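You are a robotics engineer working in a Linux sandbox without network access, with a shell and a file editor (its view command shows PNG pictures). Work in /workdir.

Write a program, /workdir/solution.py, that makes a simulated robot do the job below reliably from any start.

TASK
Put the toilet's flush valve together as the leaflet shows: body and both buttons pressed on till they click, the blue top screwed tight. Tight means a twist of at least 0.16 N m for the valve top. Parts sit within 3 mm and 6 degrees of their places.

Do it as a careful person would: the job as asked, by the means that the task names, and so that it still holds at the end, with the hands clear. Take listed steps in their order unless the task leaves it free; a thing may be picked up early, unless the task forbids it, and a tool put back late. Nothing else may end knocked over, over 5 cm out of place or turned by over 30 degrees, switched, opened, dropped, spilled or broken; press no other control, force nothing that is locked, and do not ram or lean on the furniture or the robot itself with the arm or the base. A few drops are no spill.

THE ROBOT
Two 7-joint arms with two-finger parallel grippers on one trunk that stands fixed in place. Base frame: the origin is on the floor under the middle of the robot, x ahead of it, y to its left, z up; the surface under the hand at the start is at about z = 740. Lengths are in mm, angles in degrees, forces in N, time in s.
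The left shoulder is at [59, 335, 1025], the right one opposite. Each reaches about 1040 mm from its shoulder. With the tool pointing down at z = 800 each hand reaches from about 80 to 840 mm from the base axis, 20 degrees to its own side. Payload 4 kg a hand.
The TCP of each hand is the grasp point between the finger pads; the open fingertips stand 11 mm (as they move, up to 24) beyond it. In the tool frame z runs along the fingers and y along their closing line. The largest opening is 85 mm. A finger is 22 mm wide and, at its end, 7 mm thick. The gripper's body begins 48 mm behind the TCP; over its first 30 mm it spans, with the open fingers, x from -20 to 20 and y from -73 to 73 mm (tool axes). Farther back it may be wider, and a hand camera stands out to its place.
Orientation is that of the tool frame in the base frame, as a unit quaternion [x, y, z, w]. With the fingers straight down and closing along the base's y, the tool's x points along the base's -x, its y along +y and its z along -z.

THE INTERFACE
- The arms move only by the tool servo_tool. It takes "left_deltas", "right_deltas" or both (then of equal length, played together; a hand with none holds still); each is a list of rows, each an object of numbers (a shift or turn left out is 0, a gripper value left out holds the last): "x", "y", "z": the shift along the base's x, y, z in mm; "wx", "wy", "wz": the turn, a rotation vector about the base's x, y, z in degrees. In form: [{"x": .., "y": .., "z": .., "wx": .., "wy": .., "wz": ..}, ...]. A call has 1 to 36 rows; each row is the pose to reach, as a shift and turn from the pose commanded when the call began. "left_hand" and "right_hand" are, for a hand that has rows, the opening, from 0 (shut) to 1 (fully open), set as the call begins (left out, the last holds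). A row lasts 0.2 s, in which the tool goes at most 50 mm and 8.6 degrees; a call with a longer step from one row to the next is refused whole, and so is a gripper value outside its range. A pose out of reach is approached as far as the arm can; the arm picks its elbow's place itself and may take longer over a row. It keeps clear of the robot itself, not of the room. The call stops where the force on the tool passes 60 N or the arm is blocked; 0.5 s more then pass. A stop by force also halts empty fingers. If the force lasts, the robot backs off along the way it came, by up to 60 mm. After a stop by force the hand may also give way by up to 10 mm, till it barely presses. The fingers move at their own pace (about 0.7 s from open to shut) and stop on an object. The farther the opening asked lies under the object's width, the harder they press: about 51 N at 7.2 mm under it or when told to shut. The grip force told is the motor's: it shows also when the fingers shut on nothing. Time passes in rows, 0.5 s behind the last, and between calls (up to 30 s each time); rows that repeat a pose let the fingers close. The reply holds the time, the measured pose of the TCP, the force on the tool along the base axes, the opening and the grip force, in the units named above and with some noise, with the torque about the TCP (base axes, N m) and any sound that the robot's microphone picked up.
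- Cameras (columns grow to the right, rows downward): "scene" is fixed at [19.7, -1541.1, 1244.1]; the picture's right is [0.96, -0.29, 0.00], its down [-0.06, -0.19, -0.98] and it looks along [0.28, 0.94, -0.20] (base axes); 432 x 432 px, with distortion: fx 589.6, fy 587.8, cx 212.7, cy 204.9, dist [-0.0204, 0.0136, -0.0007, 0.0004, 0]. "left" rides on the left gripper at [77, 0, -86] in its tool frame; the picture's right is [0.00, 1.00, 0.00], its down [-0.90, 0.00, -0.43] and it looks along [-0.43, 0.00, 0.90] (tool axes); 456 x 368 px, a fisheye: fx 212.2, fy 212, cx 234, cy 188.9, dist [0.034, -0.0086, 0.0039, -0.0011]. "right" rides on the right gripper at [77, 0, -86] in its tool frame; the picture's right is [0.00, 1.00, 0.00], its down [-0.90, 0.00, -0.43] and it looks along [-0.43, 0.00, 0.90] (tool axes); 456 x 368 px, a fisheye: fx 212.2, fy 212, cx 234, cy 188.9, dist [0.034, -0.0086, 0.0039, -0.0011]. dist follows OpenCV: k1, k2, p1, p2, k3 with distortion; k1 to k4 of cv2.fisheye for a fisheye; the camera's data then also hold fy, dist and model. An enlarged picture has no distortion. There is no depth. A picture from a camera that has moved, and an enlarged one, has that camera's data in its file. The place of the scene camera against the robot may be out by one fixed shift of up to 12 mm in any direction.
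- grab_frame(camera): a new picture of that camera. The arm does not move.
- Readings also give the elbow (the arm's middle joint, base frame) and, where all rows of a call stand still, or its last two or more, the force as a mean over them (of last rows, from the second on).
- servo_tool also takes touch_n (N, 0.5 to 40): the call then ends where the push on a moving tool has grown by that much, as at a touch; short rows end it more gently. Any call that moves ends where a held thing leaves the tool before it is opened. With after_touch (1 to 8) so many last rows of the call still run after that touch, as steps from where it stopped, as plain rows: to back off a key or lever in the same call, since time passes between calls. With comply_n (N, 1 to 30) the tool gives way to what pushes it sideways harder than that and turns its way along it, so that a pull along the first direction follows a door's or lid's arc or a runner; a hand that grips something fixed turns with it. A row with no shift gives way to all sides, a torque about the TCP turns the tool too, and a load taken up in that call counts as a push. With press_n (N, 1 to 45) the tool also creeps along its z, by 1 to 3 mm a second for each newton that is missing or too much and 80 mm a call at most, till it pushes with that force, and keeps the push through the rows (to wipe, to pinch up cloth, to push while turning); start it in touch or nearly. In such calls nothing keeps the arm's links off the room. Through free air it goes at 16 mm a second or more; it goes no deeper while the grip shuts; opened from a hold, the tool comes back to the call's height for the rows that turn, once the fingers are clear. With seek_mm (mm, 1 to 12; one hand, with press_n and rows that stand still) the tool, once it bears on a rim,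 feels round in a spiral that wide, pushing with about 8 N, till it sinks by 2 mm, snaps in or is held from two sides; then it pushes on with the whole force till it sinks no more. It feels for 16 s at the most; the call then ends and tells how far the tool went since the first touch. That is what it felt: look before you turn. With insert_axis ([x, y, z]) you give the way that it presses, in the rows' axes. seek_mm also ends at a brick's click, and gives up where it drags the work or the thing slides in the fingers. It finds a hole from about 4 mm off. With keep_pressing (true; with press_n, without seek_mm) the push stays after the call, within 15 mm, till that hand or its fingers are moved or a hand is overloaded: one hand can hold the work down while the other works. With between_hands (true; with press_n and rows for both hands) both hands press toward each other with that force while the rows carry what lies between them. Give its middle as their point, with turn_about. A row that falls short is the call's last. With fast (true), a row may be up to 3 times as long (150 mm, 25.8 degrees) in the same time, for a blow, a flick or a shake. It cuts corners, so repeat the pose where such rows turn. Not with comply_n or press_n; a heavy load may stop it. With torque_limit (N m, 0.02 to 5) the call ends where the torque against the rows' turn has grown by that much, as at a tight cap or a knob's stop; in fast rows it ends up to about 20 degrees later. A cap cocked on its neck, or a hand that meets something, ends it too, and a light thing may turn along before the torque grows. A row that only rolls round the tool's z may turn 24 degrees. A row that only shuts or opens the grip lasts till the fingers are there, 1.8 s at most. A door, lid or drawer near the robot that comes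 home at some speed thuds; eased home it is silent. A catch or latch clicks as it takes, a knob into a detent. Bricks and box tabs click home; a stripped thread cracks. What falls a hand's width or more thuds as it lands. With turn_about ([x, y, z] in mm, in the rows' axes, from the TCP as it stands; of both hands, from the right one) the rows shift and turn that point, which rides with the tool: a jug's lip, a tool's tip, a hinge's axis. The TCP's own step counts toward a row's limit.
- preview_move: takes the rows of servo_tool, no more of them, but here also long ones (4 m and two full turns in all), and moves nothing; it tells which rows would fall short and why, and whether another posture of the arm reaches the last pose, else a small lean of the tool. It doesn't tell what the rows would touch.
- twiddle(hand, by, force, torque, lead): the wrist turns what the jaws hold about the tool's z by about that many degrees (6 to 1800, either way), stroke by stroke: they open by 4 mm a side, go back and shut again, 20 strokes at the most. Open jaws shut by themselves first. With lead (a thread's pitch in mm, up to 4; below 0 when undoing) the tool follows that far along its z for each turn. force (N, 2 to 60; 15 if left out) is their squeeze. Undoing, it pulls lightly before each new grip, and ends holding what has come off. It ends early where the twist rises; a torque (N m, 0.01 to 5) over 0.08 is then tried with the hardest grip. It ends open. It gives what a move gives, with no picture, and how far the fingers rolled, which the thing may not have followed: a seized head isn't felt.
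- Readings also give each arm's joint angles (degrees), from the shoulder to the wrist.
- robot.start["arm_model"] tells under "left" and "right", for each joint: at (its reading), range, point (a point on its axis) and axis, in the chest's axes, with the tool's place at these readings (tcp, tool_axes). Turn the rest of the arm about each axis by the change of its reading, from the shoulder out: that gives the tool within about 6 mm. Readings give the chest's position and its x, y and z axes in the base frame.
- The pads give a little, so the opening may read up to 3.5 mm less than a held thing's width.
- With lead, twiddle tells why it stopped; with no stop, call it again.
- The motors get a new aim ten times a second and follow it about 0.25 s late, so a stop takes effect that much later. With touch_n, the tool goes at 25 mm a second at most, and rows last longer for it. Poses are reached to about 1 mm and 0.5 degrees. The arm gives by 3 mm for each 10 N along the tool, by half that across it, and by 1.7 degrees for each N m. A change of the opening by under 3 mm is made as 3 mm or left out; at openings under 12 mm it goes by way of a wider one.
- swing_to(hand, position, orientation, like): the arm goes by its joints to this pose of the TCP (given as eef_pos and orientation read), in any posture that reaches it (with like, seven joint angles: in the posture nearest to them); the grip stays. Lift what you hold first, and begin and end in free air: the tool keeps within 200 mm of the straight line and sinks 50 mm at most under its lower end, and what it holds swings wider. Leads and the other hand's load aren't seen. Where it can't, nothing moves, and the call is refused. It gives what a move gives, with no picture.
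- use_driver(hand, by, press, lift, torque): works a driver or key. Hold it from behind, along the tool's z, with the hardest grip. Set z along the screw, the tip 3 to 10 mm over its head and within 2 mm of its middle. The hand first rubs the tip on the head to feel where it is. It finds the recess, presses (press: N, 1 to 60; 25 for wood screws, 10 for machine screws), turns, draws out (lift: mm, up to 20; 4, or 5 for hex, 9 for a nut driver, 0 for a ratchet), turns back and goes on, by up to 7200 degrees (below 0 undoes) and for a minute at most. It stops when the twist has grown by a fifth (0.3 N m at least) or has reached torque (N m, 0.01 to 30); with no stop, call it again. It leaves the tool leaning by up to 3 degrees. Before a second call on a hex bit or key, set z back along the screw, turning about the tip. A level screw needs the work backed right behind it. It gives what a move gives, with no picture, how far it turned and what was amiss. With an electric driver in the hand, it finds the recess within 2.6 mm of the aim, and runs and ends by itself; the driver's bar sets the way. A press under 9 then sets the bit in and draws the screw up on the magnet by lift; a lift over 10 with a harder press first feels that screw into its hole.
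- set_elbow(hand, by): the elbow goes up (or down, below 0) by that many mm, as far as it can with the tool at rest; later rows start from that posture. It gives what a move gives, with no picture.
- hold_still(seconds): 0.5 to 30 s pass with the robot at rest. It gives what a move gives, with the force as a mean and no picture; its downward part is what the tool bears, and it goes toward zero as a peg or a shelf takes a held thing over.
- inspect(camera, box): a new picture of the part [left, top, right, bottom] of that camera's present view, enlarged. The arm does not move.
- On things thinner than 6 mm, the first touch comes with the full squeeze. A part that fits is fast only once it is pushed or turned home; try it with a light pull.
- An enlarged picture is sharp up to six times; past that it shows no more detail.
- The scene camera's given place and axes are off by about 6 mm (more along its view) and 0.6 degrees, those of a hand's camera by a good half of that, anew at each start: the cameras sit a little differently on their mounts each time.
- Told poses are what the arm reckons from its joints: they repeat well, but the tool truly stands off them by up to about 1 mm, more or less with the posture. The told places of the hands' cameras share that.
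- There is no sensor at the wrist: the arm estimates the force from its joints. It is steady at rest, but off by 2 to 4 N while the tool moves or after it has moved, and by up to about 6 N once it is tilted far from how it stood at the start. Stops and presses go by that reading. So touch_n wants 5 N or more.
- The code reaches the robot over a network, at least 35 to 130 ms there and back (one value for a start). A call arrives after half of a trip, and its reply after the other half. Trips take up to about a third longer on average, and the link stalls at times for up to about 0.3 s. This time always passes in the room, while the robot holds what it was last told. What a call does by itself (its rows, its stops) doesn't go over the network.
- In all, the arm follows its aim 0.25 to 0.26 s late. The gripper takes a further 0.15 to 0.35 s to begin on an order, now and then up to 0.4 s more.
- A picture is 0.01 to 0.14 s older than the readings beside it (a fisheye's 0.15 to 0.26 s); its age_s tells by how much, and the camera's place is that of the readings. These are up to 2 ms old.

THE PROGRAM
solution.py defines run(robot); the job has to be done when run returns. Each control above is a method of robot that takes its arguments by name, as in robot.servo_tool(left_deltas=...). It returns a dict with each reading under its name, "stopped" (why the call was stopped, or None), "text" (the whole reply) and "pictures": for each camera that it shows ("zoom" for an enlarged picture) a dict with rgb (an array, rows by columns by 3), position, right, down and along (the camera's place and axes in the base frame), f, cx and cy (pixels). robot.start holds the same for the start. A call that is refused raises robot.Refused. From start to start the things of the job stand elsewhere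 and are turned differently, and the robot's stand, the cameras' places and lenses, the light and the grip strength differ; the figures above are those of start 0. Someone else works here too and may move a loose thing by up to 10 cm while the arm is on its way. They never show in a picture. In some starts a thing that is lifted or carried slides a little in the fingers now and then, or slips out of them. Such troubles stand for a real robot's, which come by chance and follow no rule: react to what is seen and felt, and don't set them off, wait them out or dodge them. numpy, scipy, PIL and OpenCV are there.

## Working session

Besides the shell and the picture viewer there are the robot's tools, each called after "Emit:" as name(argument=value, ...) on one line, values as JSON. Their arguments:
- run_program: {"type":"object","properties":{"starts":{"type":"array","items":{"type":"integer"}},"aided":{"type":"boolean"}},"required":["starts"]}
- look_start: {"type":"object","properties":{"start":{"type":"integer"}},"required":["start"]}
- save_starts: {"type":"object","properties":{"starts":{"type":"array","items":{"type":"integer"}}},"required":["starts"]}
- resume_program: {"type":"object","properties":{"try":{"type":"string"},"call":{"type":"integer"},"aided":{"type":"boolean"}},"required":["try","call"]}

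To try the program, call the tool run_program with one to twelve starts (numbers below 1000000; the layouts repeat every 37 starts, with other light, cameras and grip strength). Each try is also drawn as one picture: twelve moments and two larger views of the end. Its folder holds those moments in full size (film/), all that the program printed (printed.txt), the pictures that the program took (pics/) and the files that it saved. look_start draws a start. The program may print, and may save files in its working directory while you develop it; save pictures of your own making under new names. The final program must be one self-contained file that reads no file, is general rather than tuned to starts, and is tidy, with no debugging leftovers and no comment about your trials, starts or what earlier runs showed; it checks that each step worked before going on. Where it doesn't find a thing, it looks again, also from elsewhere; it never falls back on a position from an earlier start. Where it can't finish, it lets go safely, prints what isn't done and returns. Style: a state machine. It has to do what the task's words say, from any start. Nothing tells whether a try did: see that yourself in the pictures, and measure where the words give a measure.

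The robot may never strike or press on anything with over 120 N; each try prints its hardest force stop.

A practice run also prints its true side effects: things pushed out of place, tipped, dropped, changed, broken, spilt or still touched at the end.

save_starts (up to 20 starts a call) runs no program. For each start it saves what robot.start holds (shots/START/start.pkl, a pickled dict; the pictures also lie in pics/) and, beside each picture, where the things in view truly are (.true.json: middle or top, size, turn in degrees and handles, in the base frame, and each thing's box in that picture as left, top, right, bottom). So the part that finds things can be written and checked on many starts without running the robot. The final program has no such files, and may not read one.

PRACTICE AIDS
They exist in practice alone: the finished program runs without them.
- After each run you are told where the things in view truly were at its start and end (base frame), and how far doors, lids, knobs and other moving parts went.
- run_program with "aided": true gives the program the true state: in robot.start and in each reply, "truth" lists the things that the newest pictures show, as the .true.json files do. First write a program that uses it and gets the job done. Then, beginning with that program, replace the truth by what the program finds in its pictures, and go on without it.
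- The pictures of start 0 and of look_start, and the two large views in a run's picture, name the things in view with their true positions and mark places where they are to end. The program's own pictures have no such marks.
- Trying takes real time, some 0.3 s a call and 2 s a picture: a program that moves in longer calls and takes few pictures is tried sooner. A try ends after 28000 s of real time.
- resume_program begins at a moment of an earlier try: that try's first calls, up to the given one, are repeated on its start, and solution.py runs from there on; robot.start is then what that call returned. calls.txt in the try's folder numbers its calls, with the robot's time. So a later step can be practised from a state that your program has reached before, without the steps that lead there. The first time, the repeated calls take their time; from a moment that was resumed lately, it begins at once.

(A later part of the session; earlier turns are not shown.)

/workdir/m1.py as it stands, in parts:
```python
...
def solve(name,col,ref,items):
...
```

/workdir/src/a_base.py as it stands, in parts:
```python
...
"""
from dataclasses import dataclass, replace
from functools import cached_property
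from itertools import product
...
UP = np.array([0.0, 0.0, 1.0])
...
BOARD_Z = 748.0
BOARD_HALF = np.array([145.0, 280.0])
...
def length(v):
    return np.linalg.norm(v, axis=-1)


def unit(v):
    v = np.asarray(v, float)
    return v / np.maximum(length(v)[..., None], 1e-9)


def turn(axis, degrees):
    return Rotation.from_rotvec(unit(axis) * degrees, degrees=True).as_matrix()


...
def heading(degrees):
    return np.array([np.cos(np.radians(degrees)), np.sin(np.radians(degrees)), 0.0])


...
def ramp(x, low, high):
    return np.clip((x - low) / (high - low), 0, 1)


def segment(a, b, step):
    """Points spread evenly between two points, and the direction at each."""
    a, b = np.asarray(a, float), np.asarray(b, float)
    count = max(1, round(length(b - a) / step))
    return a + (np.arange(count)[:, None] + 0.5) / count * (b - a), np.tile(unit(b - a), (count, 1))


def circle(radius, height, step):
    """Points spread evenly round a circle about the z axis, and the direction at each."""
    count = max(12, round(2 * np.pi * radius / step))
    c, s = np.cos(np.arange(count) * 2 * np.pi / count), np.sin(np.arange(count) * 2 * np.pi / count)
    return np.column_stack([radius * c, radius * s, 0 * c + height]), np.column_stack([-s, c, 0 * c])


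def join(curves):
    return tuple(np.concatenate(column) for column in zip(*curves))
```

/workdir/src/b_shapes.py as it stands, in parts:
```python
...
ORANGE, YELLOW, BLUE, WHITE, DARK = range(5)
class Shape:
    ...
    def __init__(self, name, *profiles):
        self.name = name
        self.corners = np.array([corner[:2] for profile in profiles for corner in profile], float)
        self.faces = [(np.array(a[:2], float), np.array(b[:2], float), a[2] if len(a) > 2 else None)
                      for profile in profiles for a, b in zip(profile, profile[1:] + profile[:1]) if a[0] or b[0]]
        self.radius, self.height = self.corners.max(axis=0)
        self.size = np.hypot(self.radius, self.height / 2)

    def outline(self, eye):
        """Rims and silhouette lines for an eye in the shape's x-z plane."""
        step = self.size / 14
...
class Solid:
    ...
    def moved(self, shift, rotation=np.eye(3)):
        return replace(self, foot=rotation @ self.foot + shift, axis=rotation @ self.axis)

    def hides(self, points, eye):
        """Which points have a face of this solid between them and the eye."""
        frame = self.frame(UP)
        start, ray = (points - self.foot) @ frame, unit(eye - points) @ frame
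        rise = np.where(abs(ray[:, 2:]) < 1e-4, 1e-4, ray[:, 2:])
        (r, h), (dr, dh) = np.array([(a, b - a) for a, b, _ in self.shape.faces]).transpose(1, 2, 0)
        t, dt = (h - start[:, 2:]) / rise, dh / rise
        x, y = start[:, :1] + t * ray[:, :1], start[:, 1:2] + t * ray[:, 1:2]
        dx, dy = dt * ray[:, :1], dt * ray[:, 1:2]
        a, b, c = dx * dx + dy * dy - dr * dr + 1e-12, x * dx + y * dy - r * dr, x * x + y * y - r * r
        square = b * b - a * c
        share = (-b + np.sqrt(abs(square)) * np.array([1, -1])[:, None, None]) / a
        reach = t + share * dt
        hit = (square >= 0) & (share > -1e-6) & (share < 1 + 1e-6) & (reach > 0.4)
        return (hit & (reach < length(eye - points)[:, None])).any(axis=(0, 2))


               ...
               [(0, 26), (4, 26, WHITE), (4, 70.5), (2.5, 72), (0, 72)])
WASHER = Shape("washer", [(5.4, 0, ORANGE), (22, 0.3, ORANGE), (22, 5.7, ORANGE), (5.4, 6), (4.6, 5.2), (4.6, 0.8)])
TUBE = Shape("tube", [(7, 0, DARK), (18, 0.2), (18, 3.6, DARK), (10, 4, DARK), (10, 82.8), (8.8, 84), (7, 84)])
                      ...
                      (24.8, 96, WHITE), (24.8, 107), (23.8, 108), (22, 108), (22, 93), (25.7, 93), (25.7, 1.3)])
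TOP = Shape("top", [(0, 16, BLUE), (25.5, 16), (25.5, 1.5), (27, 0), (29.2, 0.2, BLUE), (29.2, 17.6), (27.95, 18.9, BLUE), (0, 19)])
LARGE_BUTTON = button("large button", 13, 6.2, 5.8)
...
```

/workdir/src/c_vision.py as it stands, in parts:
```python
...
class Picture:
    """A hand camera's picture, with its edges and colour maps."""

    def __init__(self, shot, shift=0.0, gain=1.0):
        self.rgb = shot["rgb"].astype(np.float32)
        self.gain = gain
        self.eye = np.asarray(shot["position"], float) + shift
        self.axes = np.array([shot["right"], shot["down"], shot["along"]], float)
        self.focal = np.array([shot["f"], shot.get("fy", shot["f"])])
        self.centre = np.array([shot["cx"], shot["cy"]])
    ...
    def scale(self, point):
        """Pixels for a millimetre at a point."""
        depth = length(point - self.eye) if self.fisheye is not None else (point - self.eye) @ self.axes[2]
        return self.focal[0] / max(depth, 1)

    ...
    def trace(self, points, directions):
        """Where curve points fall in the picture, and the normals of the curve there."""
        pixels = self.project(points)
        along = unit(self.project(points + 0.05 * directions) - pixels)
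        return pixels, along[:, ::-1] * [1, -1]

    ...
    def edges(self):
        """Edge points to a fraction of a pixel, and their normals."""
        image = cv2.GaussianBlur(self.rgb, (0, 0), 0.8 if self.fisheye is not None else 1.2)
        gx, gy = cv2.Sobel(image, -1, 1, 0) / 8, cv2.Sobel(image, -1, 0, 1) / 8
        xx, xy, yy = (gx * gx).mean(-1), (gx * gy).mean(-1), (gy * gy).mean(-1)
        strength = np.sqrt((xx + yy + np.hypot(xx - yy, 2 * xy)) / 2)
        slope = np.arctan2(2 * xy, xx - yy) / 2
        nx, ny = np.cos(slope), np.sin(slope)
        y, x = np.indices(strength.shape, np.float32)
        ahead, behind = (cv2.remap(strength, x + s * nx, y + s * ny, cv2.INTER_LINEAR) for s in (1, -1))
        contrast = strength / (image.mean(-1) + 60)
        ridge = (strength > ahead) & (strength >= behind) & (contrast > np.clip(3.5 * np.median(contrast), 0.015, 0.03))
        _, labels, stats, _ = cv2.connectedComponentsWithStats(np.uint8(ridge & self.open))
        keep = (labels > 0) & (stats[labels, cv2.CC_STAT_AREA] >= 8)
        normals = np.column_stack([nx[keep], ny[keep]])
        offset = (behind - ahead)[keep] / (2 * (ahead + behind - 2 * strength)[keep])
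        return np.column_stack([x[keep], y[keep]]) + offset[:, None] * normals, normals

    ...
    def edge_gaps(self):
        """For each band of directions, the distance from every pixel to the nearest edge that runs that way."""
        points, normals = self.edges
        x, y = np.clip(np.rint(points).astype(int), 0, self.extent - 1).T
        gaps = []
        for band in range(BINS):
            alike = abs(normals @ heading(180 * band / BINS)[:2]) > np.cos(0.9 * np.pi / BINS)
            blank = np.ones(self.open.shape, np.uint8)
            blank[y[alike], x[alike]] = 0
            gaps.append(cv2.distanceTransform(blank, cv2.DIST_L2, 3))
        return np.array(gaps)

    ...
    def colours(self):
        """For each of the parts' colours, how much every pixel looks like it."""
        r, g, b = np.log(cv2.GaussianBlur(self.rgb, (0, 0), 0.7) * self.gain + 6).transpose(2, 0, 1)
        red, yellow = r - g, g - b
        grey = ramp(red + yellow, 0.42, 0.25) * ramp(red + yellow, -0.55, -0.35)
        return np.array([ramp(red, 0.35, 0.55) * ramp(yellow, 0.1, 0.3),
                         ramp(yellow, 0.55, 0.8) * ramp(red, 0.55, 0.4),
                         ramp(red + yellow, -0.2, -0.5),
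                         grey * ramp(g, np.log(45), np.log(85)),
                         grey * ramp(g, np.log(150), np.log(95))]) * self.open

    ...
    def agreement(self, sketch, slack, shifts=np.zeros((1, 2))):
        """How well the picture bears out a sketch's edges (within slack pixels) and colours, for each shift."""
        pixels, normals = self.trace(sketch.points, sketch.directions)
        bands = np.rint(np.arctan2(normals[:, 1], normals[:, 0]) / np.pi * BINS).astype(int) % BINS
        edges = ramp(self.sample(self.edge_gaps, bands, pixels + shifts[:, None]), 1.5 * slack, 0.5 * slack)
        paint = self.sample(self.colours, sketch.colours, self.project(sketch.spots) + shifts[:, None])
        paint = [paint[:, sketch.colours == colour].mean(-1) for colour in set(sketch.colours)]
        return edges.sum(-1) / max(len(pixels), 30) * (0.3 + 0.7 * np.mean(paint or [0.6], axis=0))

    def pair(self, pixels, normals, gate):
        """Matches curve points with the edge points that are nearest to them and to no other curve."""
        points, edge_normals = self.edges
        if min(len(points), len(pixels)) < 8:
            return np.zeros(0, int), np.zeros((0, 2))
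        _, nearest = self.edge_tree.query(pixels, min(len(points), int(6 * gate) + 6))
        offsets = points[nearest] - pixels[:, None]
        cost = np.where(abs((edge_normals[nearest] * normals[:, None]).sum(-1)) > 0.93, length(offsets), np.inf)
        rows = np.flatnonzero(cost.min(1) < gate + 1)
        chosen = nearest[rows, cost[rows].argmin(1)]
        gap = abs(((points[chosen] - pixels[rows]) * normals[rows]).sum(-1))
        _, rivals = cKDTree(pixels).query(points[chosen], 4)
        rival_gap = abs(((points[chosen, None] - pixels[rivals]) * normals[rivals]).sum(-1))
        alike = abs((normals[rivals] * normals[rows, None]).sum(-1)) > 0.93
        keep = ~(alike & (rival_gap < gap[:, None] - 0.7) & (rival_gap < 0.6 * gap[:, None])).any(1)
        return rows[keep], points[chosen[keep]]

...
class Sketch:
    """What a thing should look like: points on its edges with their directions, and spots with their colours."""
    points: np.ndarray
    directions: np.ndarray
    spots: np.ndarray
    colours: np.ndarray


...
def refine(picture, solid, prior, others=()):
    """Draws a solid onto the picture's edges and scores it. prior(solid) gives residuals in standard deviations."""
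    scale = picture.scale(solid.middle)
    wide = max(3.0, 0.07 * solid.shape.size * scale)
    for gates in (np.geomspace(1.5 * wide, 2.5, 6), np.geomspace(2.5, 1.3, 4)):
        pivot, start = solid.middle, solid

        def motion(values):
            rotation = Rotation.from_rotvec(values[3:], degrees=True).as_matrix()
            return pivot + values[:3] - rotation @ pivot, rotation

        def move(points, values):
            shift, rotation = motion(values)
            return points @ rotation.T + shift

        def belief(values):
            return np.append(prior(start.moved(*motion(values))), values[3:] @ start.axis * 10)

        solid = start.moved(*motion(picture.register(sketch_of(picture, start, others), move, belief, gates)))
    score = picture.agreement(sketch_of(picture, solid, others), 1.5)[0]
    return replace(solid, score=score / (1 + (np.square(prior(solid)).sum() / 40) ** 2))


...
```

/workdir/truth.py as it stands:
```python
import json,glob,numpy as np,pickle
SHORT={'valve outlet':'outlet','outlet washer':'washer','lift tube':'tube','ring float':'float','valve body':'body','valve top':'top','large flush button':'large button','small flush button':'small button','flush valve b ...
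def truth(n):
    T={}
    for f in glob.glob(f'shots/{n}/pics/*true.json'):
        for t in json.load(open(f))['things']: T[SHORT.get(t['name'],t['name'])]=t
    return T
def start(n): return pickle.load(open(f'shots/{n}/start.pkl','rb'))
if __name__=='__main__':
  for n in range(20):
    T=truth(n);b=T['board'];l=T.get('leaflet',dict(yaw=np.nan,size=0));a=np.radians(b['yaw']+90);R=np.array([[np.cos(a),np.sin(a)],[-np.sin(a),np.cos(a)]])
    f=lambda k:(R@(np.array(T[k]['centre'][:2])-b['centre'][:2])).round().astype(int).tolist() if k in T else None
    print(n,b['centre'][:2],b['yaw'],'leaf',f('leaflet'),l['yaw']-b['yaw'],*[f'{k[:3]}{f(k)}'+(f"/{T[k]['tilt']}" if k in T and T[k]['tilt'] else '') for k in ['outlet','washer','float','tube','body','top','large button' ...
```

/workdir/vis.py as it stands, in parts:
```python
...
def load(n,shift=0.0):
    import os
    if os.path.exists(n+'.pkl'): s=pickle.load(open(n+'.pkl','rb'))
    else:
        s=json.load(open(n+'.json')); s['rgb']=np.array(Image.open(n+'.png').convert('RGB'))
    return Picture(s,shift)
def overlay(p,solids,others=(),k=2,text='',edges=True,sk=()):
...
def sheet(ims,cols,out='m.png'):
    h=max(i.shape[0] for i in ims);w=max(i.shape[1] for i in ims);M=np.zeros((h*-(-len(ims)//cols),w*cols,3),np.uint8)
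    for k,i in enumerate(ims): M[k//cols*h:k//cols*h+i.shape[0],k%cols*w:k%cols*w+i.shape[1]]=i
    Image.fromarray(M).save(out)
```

View /workdir/m.png

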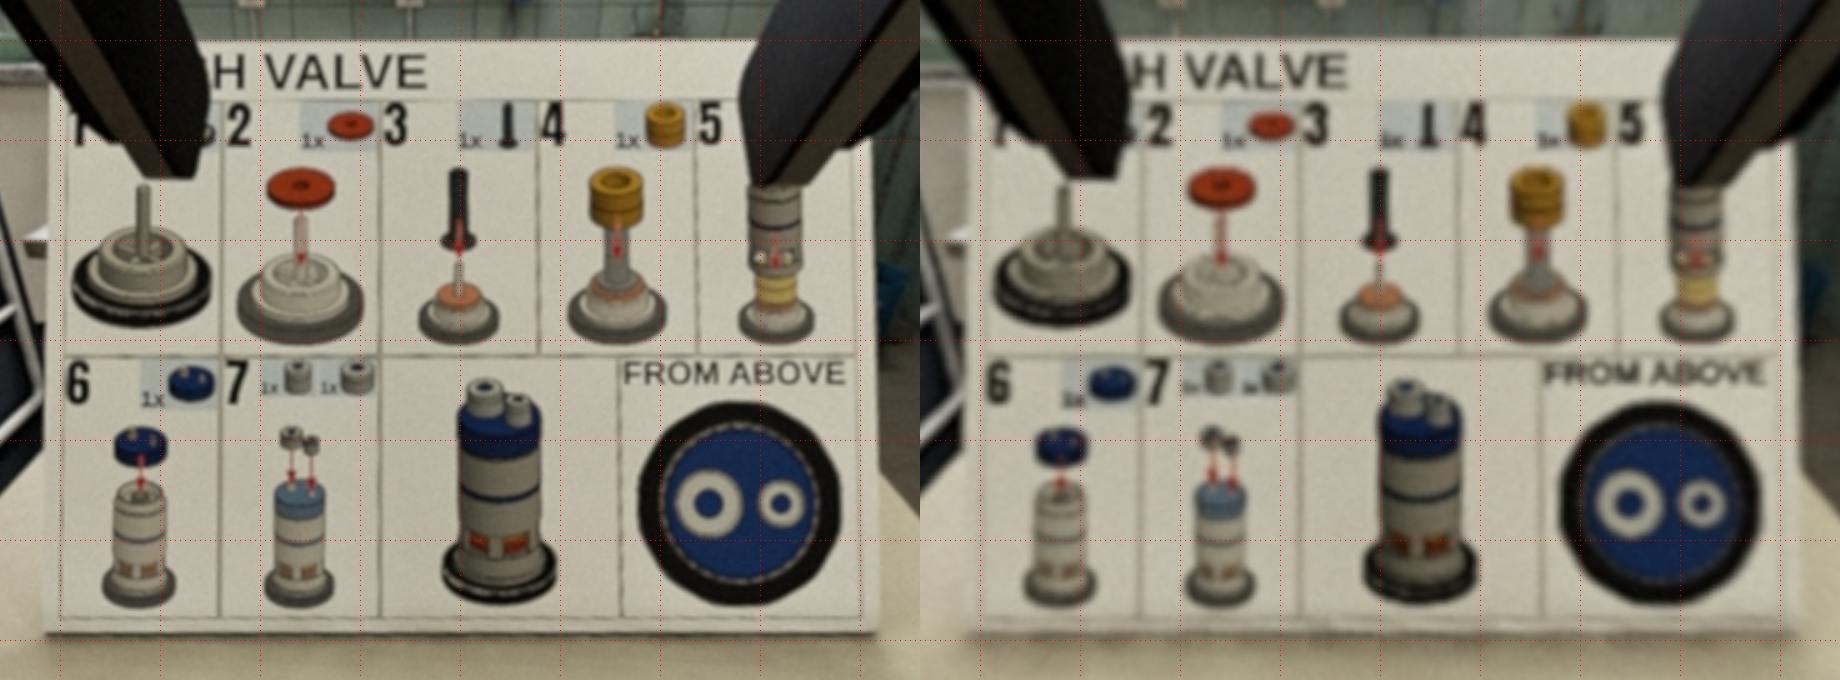

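```bash
cd /workdir && python3 - <<'E'
s=open('src/b_shapes.py').read()
s=s.replace("(22, 0.3, ORANGE), (22, 5.7, ORANGE)","(21.9, 0.3, ORANGE), (21.9, 5.7, ORANGE)")
s=s.replace("(29.2, 0.2, BLUE), (29.2, 17.6), (27.95, 18.9, BLUE)","(29.3, 0.2, BLUE), (29.3, 17.6), (28, 18.9, BLUE)")
s=s.replace("21.95","22")
s=s.replace('''    def hides(self, points, eye):''','''    def distance(self, points):
        """Distance from points to the stack of cylinders that holds the solid; below zero inside."""
        offset = points - self.foot
        h = offset @ self.axis
        r = np.sqrt(np.maximum((offset ** 2).sum(-1) - h ** 2, 0))
        nearest = np.inf
        for radius, top in self.shape.cylinders:
            out, over = r - radius, np.maximum(h - top, -h)
            nearest = np.minimum(nearest, np.hypot(np.maximum(out, 0), np.maximum(over, 0))
                                 + np.minimum(np.maximum(out, over), 0))
        return nearest

    def hides(self, points, eye):''')
s=s.replace('''        self.size = np.hypot(self.radius, self.height / 2)
''','''        self.size = np.hypot(self.radius, self.height / 2)
        walls = [(a[0], b[1]) for a, b, _ in self.faces if a[0] == b[0] and b[1] > a[1]]
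        self.cylinders = {(r, self.corners[self.corners[:, 0] > r - 2, 1].max()) for r, _ in walls}
''')
open('src/b_shapes.py','w').write(s)
E
cat > src/c_hand.py <<'E'


# ------------------------------------------------------------------------------------------------- hand and arm

CAMERA_AT = np.array([77.0, 0.0, -86.0])
CAMERA_AXES = np.array([[0, 1, 0], [-0.9028, 0, -0.4301], [-0.4301, 0, 0.9028]])
FULL_OPENING = 85.0
LINK = 57.15


def link_angle(opening):
    return np.arcsin((opening / 2 - 5.3) / LINK)


def tip_reach(opening):
    """How far the fingertips stand beyond the TCP."""
    return LINK * np.cos(link_angle(opening)) - 32.6


@lru_cache(maxsize=None)
def hand_balls(opening):
    """The hand in its tool frame, as balls: x, y, z, radius and the room that each is to keep."""
    half, tip = opening / 2, tip_reach(opening)
    swing = link_angle(FULL_OPENING) - link_angle(opening) - 0.12
    inner_joint, outer_joint = np.array([half + 7.4, tip - 44.3]), np.array([half + 25.3, tip - 50.8])
    knuckle = np.array([30.6, -83.5]) + 31.7 * np.array([np.cos(swing), np.sin(swing)])
    finger = [(x, half + 3.5, z, 3.5, 0) for x in (-7.5, 0, 7.5) for z in tip - np.linspace(3.5, 34, 6)]
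    finger += [(0, half + 7.5, tip - back, 7, 0) for back in (14, 24, 34)]
    finger += [(x, *p, 7.5, 1) for x in (-12, 0, 12) for p in np.linspace(inner_joint, [12.7, -77], 5)]
    finger += [(x, *p, 8.5, 1) for x in (-6, 6) for p in np.linspace(outer_joint, knuckle, 4)]
    finger += [(0, *(inner_joint + outer_joint) / 2 + [0, 4], 10, 1)]
    finger += [(x, 20, -88, 21, 2) for x in (-17, 17)] + [(62, 24, -165, 25, 6)]
    palm = [(0, 0, z, 45, 4) for z in (-120, -160, -200)] + [(-40, 0, z, 22, 4) for z in (-100, -115)]
    palm += [(72, 0, -98, 28, 4), (50, 0, -125, 25, 4)]
    return np.array(finger + [(x, -y, *rest) for x, y, *rest in finger] + palm)


def pad_outline(opening):
    """The edges of the finger pads that the hand's camera sees, in the tool frame."""
    tip = tip_reach(opening) + 0.7
    corner = np.array([6.1, 0, tip - 4.7]) + 4.7 * unit([86 + tip, 0, 66])
    lines = [([-10.85, 0, tip - 36], [-10.85, 0, tip - 5]), ([6, 0, tip], [-6, 0, tip]), (corner, corner + [0, 6, 0]),
             ([10.85, 1.6, tip - 36], [10.85, 1.6, tip - 5]), ([10.85, 6.65, tip - 36], [10.85, 6.65, tip - 5]),
             ([10.85, 2, tip - 37.3], [10.85, 6.5, tip - 37.3])]
    inner = [0, opening / 2 - 0.07, 0]
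    return join([segment((np.add(a, inner)) * [1, side, 1], np.add(b, inner) * [1, side, 1], length(np.subtract(a, b)) / 12)
                 for a, b in lines for side in (1, -1)])
E
sed -i 's/from functools import cached_property/from functools import cached_property, lru_cache/' src/a_base.py
git init -q . 2>/dev/null; rm src/c_vision.py; cat > src/d_vision.py <<'E'


# ------------------------------------------------------------------------------------------------------ vision

BINS = 8
WOOD = np.array([165.0, 135.0, 100.0])


class Picture:
    """A hand camera's picture, with its edges and colour maps."""

    def __init__(self, shot, eye, balls=(), gain=1.0):
        self.rgb = shot["rgb"].astype(np.float32)
        self.eye, self.gain = eye, gain
        self.axes = np.array([shot["right"], shot["down"], shot["along"]], float)
        self.focal = np.array([shot["f"], shot.get("fy", shot["f"])])
        self.centre = np.array([shot["cx"], shot["cy"]])
        self.fisheye = shot["dist"] if shot.get("model") == "fisheye" else None
        self.extent = np.array(self.rgb.shape[1::-1])
        self.free = self.sight_range(balls)

    def sight_range(self, balls):
        """How far each pixel sees before it meets the hand; zero outside the lens's circle."""
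        rays = self.ray(np.indices(self.extent[::-1] // 4 + 1)[::-1].transpose(1, 2, 0) * 4.0)
        free = np.where(rays @ self.axes[2] > 0.48, 1e4, 0).astype(np.float32)
        for *centre, radius in balls:
            offset = centre - self.eye
            if length(offset) > radius + 20:
                free[rays @ offset > np.sqrt(offset @ offset - radius ** 2)] = 0 * radius + length(offset)
        rows, columns = (np.indices(self.extent[::-1]) + 2) // 4
        return free[np.minimum(rows, len(free) - 1), np.minimum(columns, free.shape[1] - 1)]

    def project(self, points):
        local = (points - self.eye) @ self.axes.T
        if self.fisheye is None:
            return local[..., :2] / np.maximum(local[..., 2:], 1e-3) * self.focal + self.centre
        off = np.maximum(np.hypot(local[..., 0], local[..., 1]), 1e-9)
        theta = np.minimum(np.arctan2(off, local[..., 2]), 1.4)
        return local[..., :2] * (theta * self.bending(theta) / off)[..., None] * self.focal + self.centre

    def bending(self, theta):
        return np.polyval([*self.fisheye[::-1], 1], theta ** 2)

    def ray(self, pixels):
        xy = (pixels - self.centre) / self.focal
        ahead = np.ones(xy.shape[:-1] + (1,))
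        if self.fisheye is not None:
            bent = theta = np.maximum(length(xy), 1e-9)[..., None]
            for _ in range(4):
                theta = bent / self.bending(theta)
            xy, ahead = xy / bent * np.sin(theta), np.cos(theta)
        return unit(np.concatenate([xy, ahead], -1) @ self.axes)

    def scale(self, point):
        """Pixels for a millimetre at a point."""
        depth = length(point - self.eye) if self.fisheye is not None else (point - self.eye) @ self.axes[2]
        return self.focal[0] / max(depth, 1)

    def cells(self, points):
        """The row and column at which points fall, kept inside the picture."""
        pixels = np.clip(self.project(points) + 0.5, 0, self.extent - 1).astype(int)
        return pixels[..., 1], pixels[..., 0]

    def shows(self, points):
        rows, columns = self.cells(points)
        inside = (rows > 1) & (columns > 1) & (rows < self.extent[1] - 2) & (columns < self.extent[0] - 2)
        return inside & (self.free[rows, columns] > length(points - self.eye))

    def trace(self, points, directions):
        """Where curve points fall in the picture, and the normals of the curve there."""
        pixels = self.project(points)
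        along = unit(self.project(points + 0.05 * directions) - pixels)
        return pixels, along[:, ::-1] * [1, -1]

    @cached_property
    def edges(self):
        """Edge points to a fraction of a pixel, and their normals."""
        image = cv2.GaussianBlur(self.rgb, (0, 0), 0.8 if self.fisheye is not None else 1.2)
        gx, gy = cv2.Sobel(image, -1, 1, 0) / 8, cv2.Sobel(image, -1, 0, 1) / 8
        xx, xy, yy = (gx * gx).mean(-1), (gx * gy).mean(-1), (gy * gy).mean(-1)
        strength = np.sqrt((xx + yy + np.hypot(xx - yy, 2 * xy)) / 2)
        slope = np.arctan2(2 * xy, xx - yy) / 2
        nx, ny = np.cos(slope), np.sin(slope)
        y, x = np.indices(strength.shape, np.float32)
        ahead, behind = (cv2.remap(strength, x + s * nx, y + s * ny, cv2.INTER_LINEAR) for s in (1, -1))
        contrast = strength / (image.mean(-1) + 60)
        ridge = (strength > ahead) & (strength >= behind) & (contrast > np.clip(3.5 * np.median(contrast), 0.015, 0.03))
        _, labels, stats, _ = cv2.connectedComponentsWithStats(np.uint8(ridge))
        keep = (labels > 0) & (stats[labels, cv2.CC_STAT_AREA] >= 8)
        normals = np.column_stack([nx[keep], ny[keep]])
        offset = (behind - ahead)[keep] / (2 * (ahead + behind - 2 * strength)[keep])
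        return np.column_stack([x[keep], y[keep]]) + offset[:, None] * normals, normals

    @cached_property
    def edge_tree(self):
        return cKDTree(self.edges[0])

    @cached_property
    def edge_gaps(self):
        """For each band of directions, the distance from every pixel to the nearest edge that runs that way."""
        points, normals = self.edges
        x, y = np.clip(np.rint(points).astype(int), 0, self.extent - 1).T
        gaps = []
        for band in range(BINS):
            alike = abs(normals @ heading(180 * band / BINS)[:2]) > np.cos(0.9 * np.pi / BINS)
            blank = np.ones(self.free.shape, np.uint8)
            blank[y[alike], x[alike]] = 0
            gaps.append(cv2.distanceTransform(blank, cv2.DIST_L2, 3))
        return np.array(gaps)

    @cached_property
    def tones(self):
        """The logarithms of red, green and blue, with the camera's colour cast taken out."""
        return np.log(cv2.GaussianBlur(self.rgb, (0, 0), 0.7) * self.gain + 6).transpose(2, 0, 1)

    @cached_property
    def colours(self):
        """For each of the parts' colours, how much every pixel looks like it."""
        r, g, b = self.tones
        red, yellow = r - g, g - b
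        grey = ramp(red + yellow, 0.42, 0.25) * ramp(red + yellow, -0.55, -0.35)
        return np.array([ramp(red, 0.35, 0.55) * ramp(yellow, 0.1, 0.3),
                         ramp(yellow, 0.55, 0.8) * ramp(red, 0.55, 0.4),
                         ramp(red + yellow, -0.2, -0.5),
                         grey * ramp(g, np.log(45), np.log(85)),
                         grey * ramp(g, np.log(150), np.log(95))])

    def agreement(self, sketch, slack, shifts=np.zeros((1, 3))):
        """How well the picture bears out a sketch's edges (within slack pixels) and colours, for each shift."""
        _, normals = self.trace(sketch.points, sketch.directions)
        bands = np.rint(np.arctan2(normals[:, 1], normals[:, 0]) / np.pi * BINS).astype(int) % BINS
        gaps = self.edge_gaps[(bands, *self.cells(sketch.points + shifts[:, None]))]
        paint = self.colours[(sketch.colours, *self.cells(sketch.spots + shifts[:, None]))]
        paint = [paint[:, sketch.colours == colour].mean(-1) for colour in set(sketch.colours)]
        edges = ramp(gaps, 1.5 * slack, 0.5 * slack).sum(-1) / max(len(bands), 30)
        return edges * (0.3 + 0.7 * np.mean(paint or [0.6], axis=0))

    def pair(self, pixels, normals, gate):
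        """Matches curve points with the edge points that are nearest to them and to no other curve."""
        points, edge_normals = self.edges
        if min(len(points), len(pixels)) < 8:
            return np.zeros(0, int), np.zeros((0, 2))
        _, nearest = self.edge_tree.query(pixels, min(len(points), int(6 * gate) + 6))
        offsets = points[nearest] - pixels[:, None]
        cost = np.where(abs((edge_normals[nearest] * normals[:, None]).sum(-1)) > 0.93, length(offsets), np.inf)
        rows = np.flatnonzero(cost.min(1) < gate + 1)
        chosen = nearest[rows, cost[rows].argmin(1)]
        gap = abs(((points[chosen] - pixels[rows]) * normals[rows]).sum(-1))
        _, rivals = cKDTree(pixels).query(points[chosen], 4)
        rival_gap = abs(((points[chosen, None] - pixels[rivals]) * normals[rivals]).sum(-1))
        alike = abs((normals[rivals] * normals[rows, None]).sum(-1)) > 0.93
        keep = ~(alike & (rival_gap < gap[:, None] - 0.7) & (rival_gap < 0.6 * gap[:, None])).any(1)
        return rows[keep], points[chosen[keep]]

    def register(self, sketch, prior, gates):
        """The shift and rotation that lay a sketch on the picture's edges.

        prior(shift, rotation) gives further residuals, in standard deviations; gates are shrinking pixel distances.
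        """
        pivot = sketch.points.sum(axis=0) / max(len(sketch.points), 1)

        def motion(values):
            rotation = Rotation.from_rotvec(values[3:], degrees=True).as_matrix()
            return pivot + values[:3] - rotation @ pivot, rotation

        def residuals(values):
            shift, rotation = motion(values)
            gaps = ((self.project(sketch.points[rows] @ rotation.T + shift) - targets) * normals[rows]).sum(-1)
            return np.concatenate([gaps * weights, prior(shift, rotation)])

        values = np.zeros(6)
        for gate in gates:
            shift, rotation = motion(values)
            pixels, normals = self.trace(sketch.points @ rotation.T + shift, sketch.directions @ rotation.T)
            rows, targets = self.pair(pixels, normals, gate)
            gaps = ((pixels[rows] - targets) * normals[rows]).sum(-1)
            weights = np.clip(1 - (gaps / gate) ** 2, 0, 1) * 30 / gate / np.sqrt(max(len(rows), 50))
            now = residuals(values)
            jacobian = np.column_stack([(residuals(values + step) - now) / 1e-3 for step in 1e-3 * np.eye(6)])
            values = values - np.linalg.solve(jacobian.T @ jacobian + 0.02 * np.eye(6), jacobian.T @ now)
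        return motion(values)


@dataclass
class Sketch:
    """What a thing should look like: points on its edges with their directions, and spots with their colours."""
    points: np.ndarray
    directions: np.ndarray
    spots: np.ndarray = field(default_factory=lambda: np.zeros((0, 3)))
    colours: np.ndarray = field(default_factory=lambda: np.zeros(0, int))


def lattice(reaches, steps):
    """A grid about zero."""
    return np.array(list(product(*(np.arange(-(reach // step), reach // step + 1) * step
                                   for reach, step in zip(reaches, steps)))))


def peaks(scores, places, count, apart):
    """The indices of the best scores whose places lie apart."""
    scores, found = scores.copy(), []
    while len(found) < count and scores.max() > 0:
        found.append(scores.argmax())
        scores[length(places - places[found[-1]]) < apart] = 0
    return found


def sketch_of(picture, solid, others=()):
    frame = solid.frame(picture.eye - solid.foot)
    points, directions = solid.shape.outline((picture.eye - solid.foot) @ frame)
    spots, colours = solid.shape.paint
    both = solid.foot + np.vstack([points, spots]) @ frame.T
    seen = picture.shows(both)
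    for other in (solid, *others):
        seen &= ~other.hides(both, picture.eye)
    on_edge, on_spot = np.split(seen, [len(points)])
    return Sketch(both[:len(points)][on_edge], directions[on_edge] @ frame.T, both[len(points):][on_spot],
                  colours[on_spot])


def refine(picture, solid, prior, others=()):
    """Draws a solid onto the picture's edges and scores it. prior(solid) gives residuals in standard deviations."""
    wide = max(4.0, 0.1 * solid.shape.size * picture.scale(solid.middle))
    for gates in (np.geomspace(wide, 2.5, 6), np.geomspace(2.5, 1.3, 4)):
        solid = solid.moved(*picture.register(sketch_of(picture, solid, others),
                                              lambda *motion: prior(solid.moved(*motion)), gates))
    score = picture.agreement(sketch_of(picture, solid, others), 1.5)[0]
    return replace(solid, score=score / (1 + (np.square(prior(solid)).sum() / 40) ** 2))


def fit(picture, guesses, reach, prior, others=(), tries=6):
    """The best match among guessed solids, each shifted by up to reach along x, y and z and then refined."""
    ranked = []
    for guess in guesses:
        scale = picture.scale(guess.middle)
        step = max(1.5 / scale, 0.06 * guess.shape.size, reach[0] / 14)
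        sight = unit(guess.middle - picture.eye)
        shifts = lattice(reach, [step, step, max(step, 2)])
        shifts[:, :2] += shifts[:, 2:] * sight[:2] / min(sight[2], -0.5)
        sketch = sketch_of(picture, guess, others)
        thin = len(sketch.points) // 120 + 1
        sketch = Sketch(sketch.points[::thin], sketch.directions[::thin], sketch.spots[::3], sketch.colours[::3])
        scores = picture.agreement(sketch, step * scale, shifts) + 1e-6
        ranked += [replace(guess.moved(shifts[best]), score=scores[best])
                   for best in peaks(scores, shifts, max(1, tries // len(guesses)), 1.5 * step)]
    ranked.sort(key=lambda solid: -solid.score)
    return max((refine(picture, solid, prior, others) for solid in ranked[:tries]), key=lambda solid: solid.score)


def find_pads(picture, point, rotation, opening):
    """How far the finger pads seem shifted in a picture from where they are, and how sure that is."""
    points, directions = pad_outline(opening)
    sketch = Sketch(point + points @ rotation.T, directions @ rotation.T)
    shifts = lattice([12, 12, 16], [1, 1, 2]) @ picture.axes
    scores = picture.agreement(sketch, picture.scale(point), shifts) + 1e-6
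    results = []
    for start in shifts[peaks(scores, shifts, 4, 2.5)]:
        shift, _ = picture.register(replace(sketch, points=sketch.points + start),
                                    lambda _, turned: 1e5 * (turned - np.eye(3)).ravel(), np.geomspace(8, 1.5, 8))
        results.append((picture.agreement(sketch, 1.5, (start + shift)[None])[0] / 0.72, start + shift))
    return max(results, key=lambda result: result[0])


# -------------------------------------------------------------------------------------------- board and leaflet

LEAFLET_SLOPE = heading(0) * np.cos(np.radians(62)) + UP * np.sin(np.radians(62))
LEAFLET_DRAWINGS = [(160, 48, 13, 30), (80, 48, 13, 30), (-20, 70, 22, 52), (-140, 68, 51, 51), (160, 180, 34, 23),
                    (80, 168, 30, 20), (0, 163, 19, 14), (-78, 165, 23, 16), (-157, 190, 15, 40), (134, 128, 12, 9),
                    (160, 96, 13, 10), (80, 225, 17, 10), (-78, 221, 13, 15), (0, 215, 6, 21)]


@dataclass(frozen=True)
class Plate:
    """A place on the table and a turn about the vertical; its x points away from the robot."""
    origin: np.ndarray
    yaw: float
    score: float = 0.0

    @cached_property
    def frame(self):
        return turn(UP, self.yaw)

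    def local(self, points):
        return (points - self.origin) @ self.frame

    def world(self, points):
        return self.origin + np.asarray(points) @ self.frame.T


def board_border():
    """Points on the board's edges and the directions that lead off it."""
    corners = np.array([[1, 1, 0], [-1, 1, 0], [-1, -1, 0], [1, -1, 0]]) * [*BOARD_HALF, 0]
    points, directions = join([segment(a, b, 25) for a, b in zip(corners, np.roll(corners, -1, 0))])
    return points, np.cross(directions, UP)


def drawing_borders():
    """Points round the leaflet's drawings and the directions that lead off them, from the middle of its lower edge."""
    face = np.array([heading(90), LEAFLET_SLOPE])
    rings = [(circle(1, 0, 18 / max(a, b))[0][:, :2], np.array([u, v]), np.array([a, b]))
             for u, v, a, b in LEAFLET_DRAWINGS]
    return join([((middle + ring * half) @ face + 2 * UP, unit(ring / half) @ face) for ring, middle, half in rings])


def find_plate(pictures, border, guess, reach, step):
    """The place near a guess at which a border is darker inside than outside. reach and step: x, y and yaw."""
    points, outward = border

    def contrast(poses, gap):
        total, count = np.zeros(len(poses)), np.zeros(len(poses))
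        for yaw, picture in product(np.unique(poses[:, 2]), pictures):
            these = poses[:, 2] == yaw
            origins = guess.world(poses[these] * [1, 1, 0])[:, None]
            inside, outside = (origins + (points + side * outward) @ turn(UP, guess.yaw + yaw).T for side in (-gap, gap))
            seen = picture.shows(outside) & picture.shows(inside)
            rise = picture.tones[2][picture.cells(outside)] - picture.tones[2][picture.cells(inside)]
            total[these] += (np.clip(rise / 0.3, -1, 1) * seen).sum(-1)
            count[these] += seen.sum(-1)
        return total / (count + 0.25 * len(points))

    poses = lattice(reach, step)
    results = []
    for pose in poses[peaks(contrast(poses, 0.8 * step[0]) + 1, poses / step, 6, 2)]:
        for share in (0.5, 0.5, 0.25, 0.25, 0.12):
            near = pose + lattice([2, 2, 2], [1, 1, 1]) * step * share
            scores = contrast(near, max(3.5, 1.2 * share * step[0]))
            pose = near[scores.argmax()]
        results.append(Plate(guess.world(pose * [1, 1, 0]), guess.yaw + pose[2], scores.max()))
    return max(results, key=lambda plate: plate.score)
E
sed -i 's/from dataclasses import dataclass, replace/from dataclasses import dataclass, field, replace/' src/a_base.py
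python3 - <<'E'
s=open('vis.py').read()
s=s.replace("return Picture(s,shift)","return Picture(s,np.array(s['position'])+shift)")
open('vis.py','w').write(s)
E
cat > t9.py <<'E'
from vis import *
from truth import truth,start
mounts=pickle.load(open('mounts.pkl','rb'))
for (st,h),m in mounts.items():
    meta,_=pickle.load(open(f'runs/012_start{st}/meta.pkl','rb')); _,(t,R),op,_=meta[f'{h}_pad50']
    p=load(f'runs/012_start{st}/{h}_pad50'); t0=time.time(); sc,sh=find_pads(p,t,R,op); print(st,h,round(sc,2),(-sh@R-m[:3]).round(2),round(time.time()-t0,1))
def startpics(n):
    s=start(n); P=[]
    for h in('left','right'):
        R=Rotation.from_quat(s[h+'_orientation']).as_matrix(); B=hand_balls(85.); sh=s['pictures'][h]
        P.append(Picture(sh,sh['position'],np.column_stack([s[h+'_eef_pos']+B[:,:3]@R.T,B[:,3]+2])))
    return P
ims=[]
for n in range(20):
    T=truth(n); P=startpics(n); t0=time.time()
    b=find_plate(P,board_border(),Plate(np.array([550,0,BOARD_Z]),0),[300,300,64],np.array([18,18,4.])); t1=time.time()
    l=find_plate(P,drawing_borders(),Plate(b.world([220,-130,-8]),b.yaw),[90,160,21],np.array([8,8,3.])); t2=time.time()
    tl=T.get('leaflet'); e=None
    if tl: e=l.local(np.array(tl['centre'])-96.5*heading(tl['yaw']+90))[:2].round(),round(l.yaw-tl['yaw']-90,1)
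    print(n,round(b.score,2),(b.origin-T['board']['centre'])[:2].round(),round(b.yaw-90-T['board']['yaw'],1),'leaf',round(l.score,2),e,b.local(l.origin).round(),round(l.yaw-b.yaw),round(t1-t0,1),round(t2-t1,1))
    if n in(2,9,12,16,18,19):
      for p in P:
        p.rgb[p.free<200]+=[0,0,90]; p.rgb=p.rgb.clip(0,255); ims.append(overlay(p,[],k=1,edges=False,text=str(n),sk=[Sketch(b.world(board_border()[0]),0),Sketch(l.world(drawing_borders()[0]),0)]))
sheet(ims,4)
E
python3 t9.py
```

```text
0 left 0.88 [0.03 1.09 0.53] 0.3
0 right 0.94 [ 0.51 -0.77  0.02] 0.2
37 left 0.99 [-0.22  0.12 -0.45] 0.2
37 right 0.92 [-0.21 -1.79  0.39] 0.2
74 left 0.92 [-0.    0.78  0.85] 0.2
74 right 0.96 [-0.29  0.09 -0.42] 0.2
0 0.65 [ 1. -1.] 0.5 leaf 0.63 (array([-6., -1.]), np.float64(-0.5)) [ 222. -177.   -8.] 0 1.7 2.0
1 0.49 [-6. -3.] 0.0 leaf 0.38 (array([10.,  7.]), np.float64(1.2)) [ 226. -164.   -8.] 11 1.8 2.0
2 0.69 [-8. -3.] -0.5 leaf 0.48 None [222. -64.  -8.] -8 1.7 1.9
3 0.52 [-4. -1.] 0.0 leaf 0.61 None [ 230. -118.   -8.] -8 1.9 2.4
4 0.54 [-0. -1.] -0.5 leaf 0.6 (array([-3., -1.]), np.float64(-0.5)) [ 241. -159.   -8.] 9 2.0 2.4
5 0.57 [-1. -2.] 0.0 leaf 0.53 (array([1., 2.]), np.float64(0.4)) [ 212. -167.   -8.] 6 2.2 2.5
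6 0.58 [-4. -0.] 0.0 leaf 0.55 (array([5., 2.]), np.float64(0.0)) [ 218. -110.   -8.] 0 2.1 2.4
7 0.61 [-5.  0.] -0.5 leaf 0.41 (array([ 9., -1.]), np.float64(-1.2)) [ 224. -132.   -8.] -1 2.1 2.5
8 0.64 [-3. -3.] 0.5 leaf 0.49 (array([5., 1.]), np.float64(1.6)) [234. -93.  -8.] -2 2.4 2.1
9 0.75 [-3. -6.] 0.0 leaf 0.4 None [ 201. -132.   -8.] -8 2.0 2.3
10 0.61 [0. 2.] -0.5 leaf 0.38 None [ 234. -150.   -8.] -14 2.0 2.3
11 0.65 [-5. -3.] 0.0 leaf 0.5 (array([ 9., -4.]), np.float64(-1.5)) [ 188. -202.   -8.] -2 2.0 2.5
12 0.58 [ 1. -3.] 0.5 leaf 0.57 (array([-3., -1.]), np.float64(0.4)) [ 187. -123.   -8.] -4 2.3 2.8
13 0.53 [-4. -2.] -0.5 leaf 0.5 None [ 214. -103.   -8.] 8 2.3 2.4
14 0.69 [-1. -4.] 0.0 leaf 0.58 (array([0., 2.]), np.float64(-1.0)) [ 183. -170.   -8.] 3 2.3 2.7
15 0.71 [-1. -2.] -0.0 leaf 0.56 (array([2., 1.]), np.float64(0.3)) [ 186. -101.   -8.] 0 2.4 2.7
16 0.61 [-2.  1.] 0.0 leaf 0.39 None [207. -97.  -8.] 0 2.2 2.4
17 0.54 [-2. -3.] 0.0 leaf 0.54 (array([ 4., -2.]), np.float64(-1.1)) [ 215. -126.   -8.] -4 2.2 2.8
18 0.63 [-4.  1.] 0.0 leaf 0.59 (array([7., 5.]), np.float64(0.5)) [ 247. -144.   -8.] -10 2.3 2.3
19 0.57 [-4.  6.] 0.0 leaf 0.53 None [ 241. -126.   -8.] -4 2.2 2.6
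```

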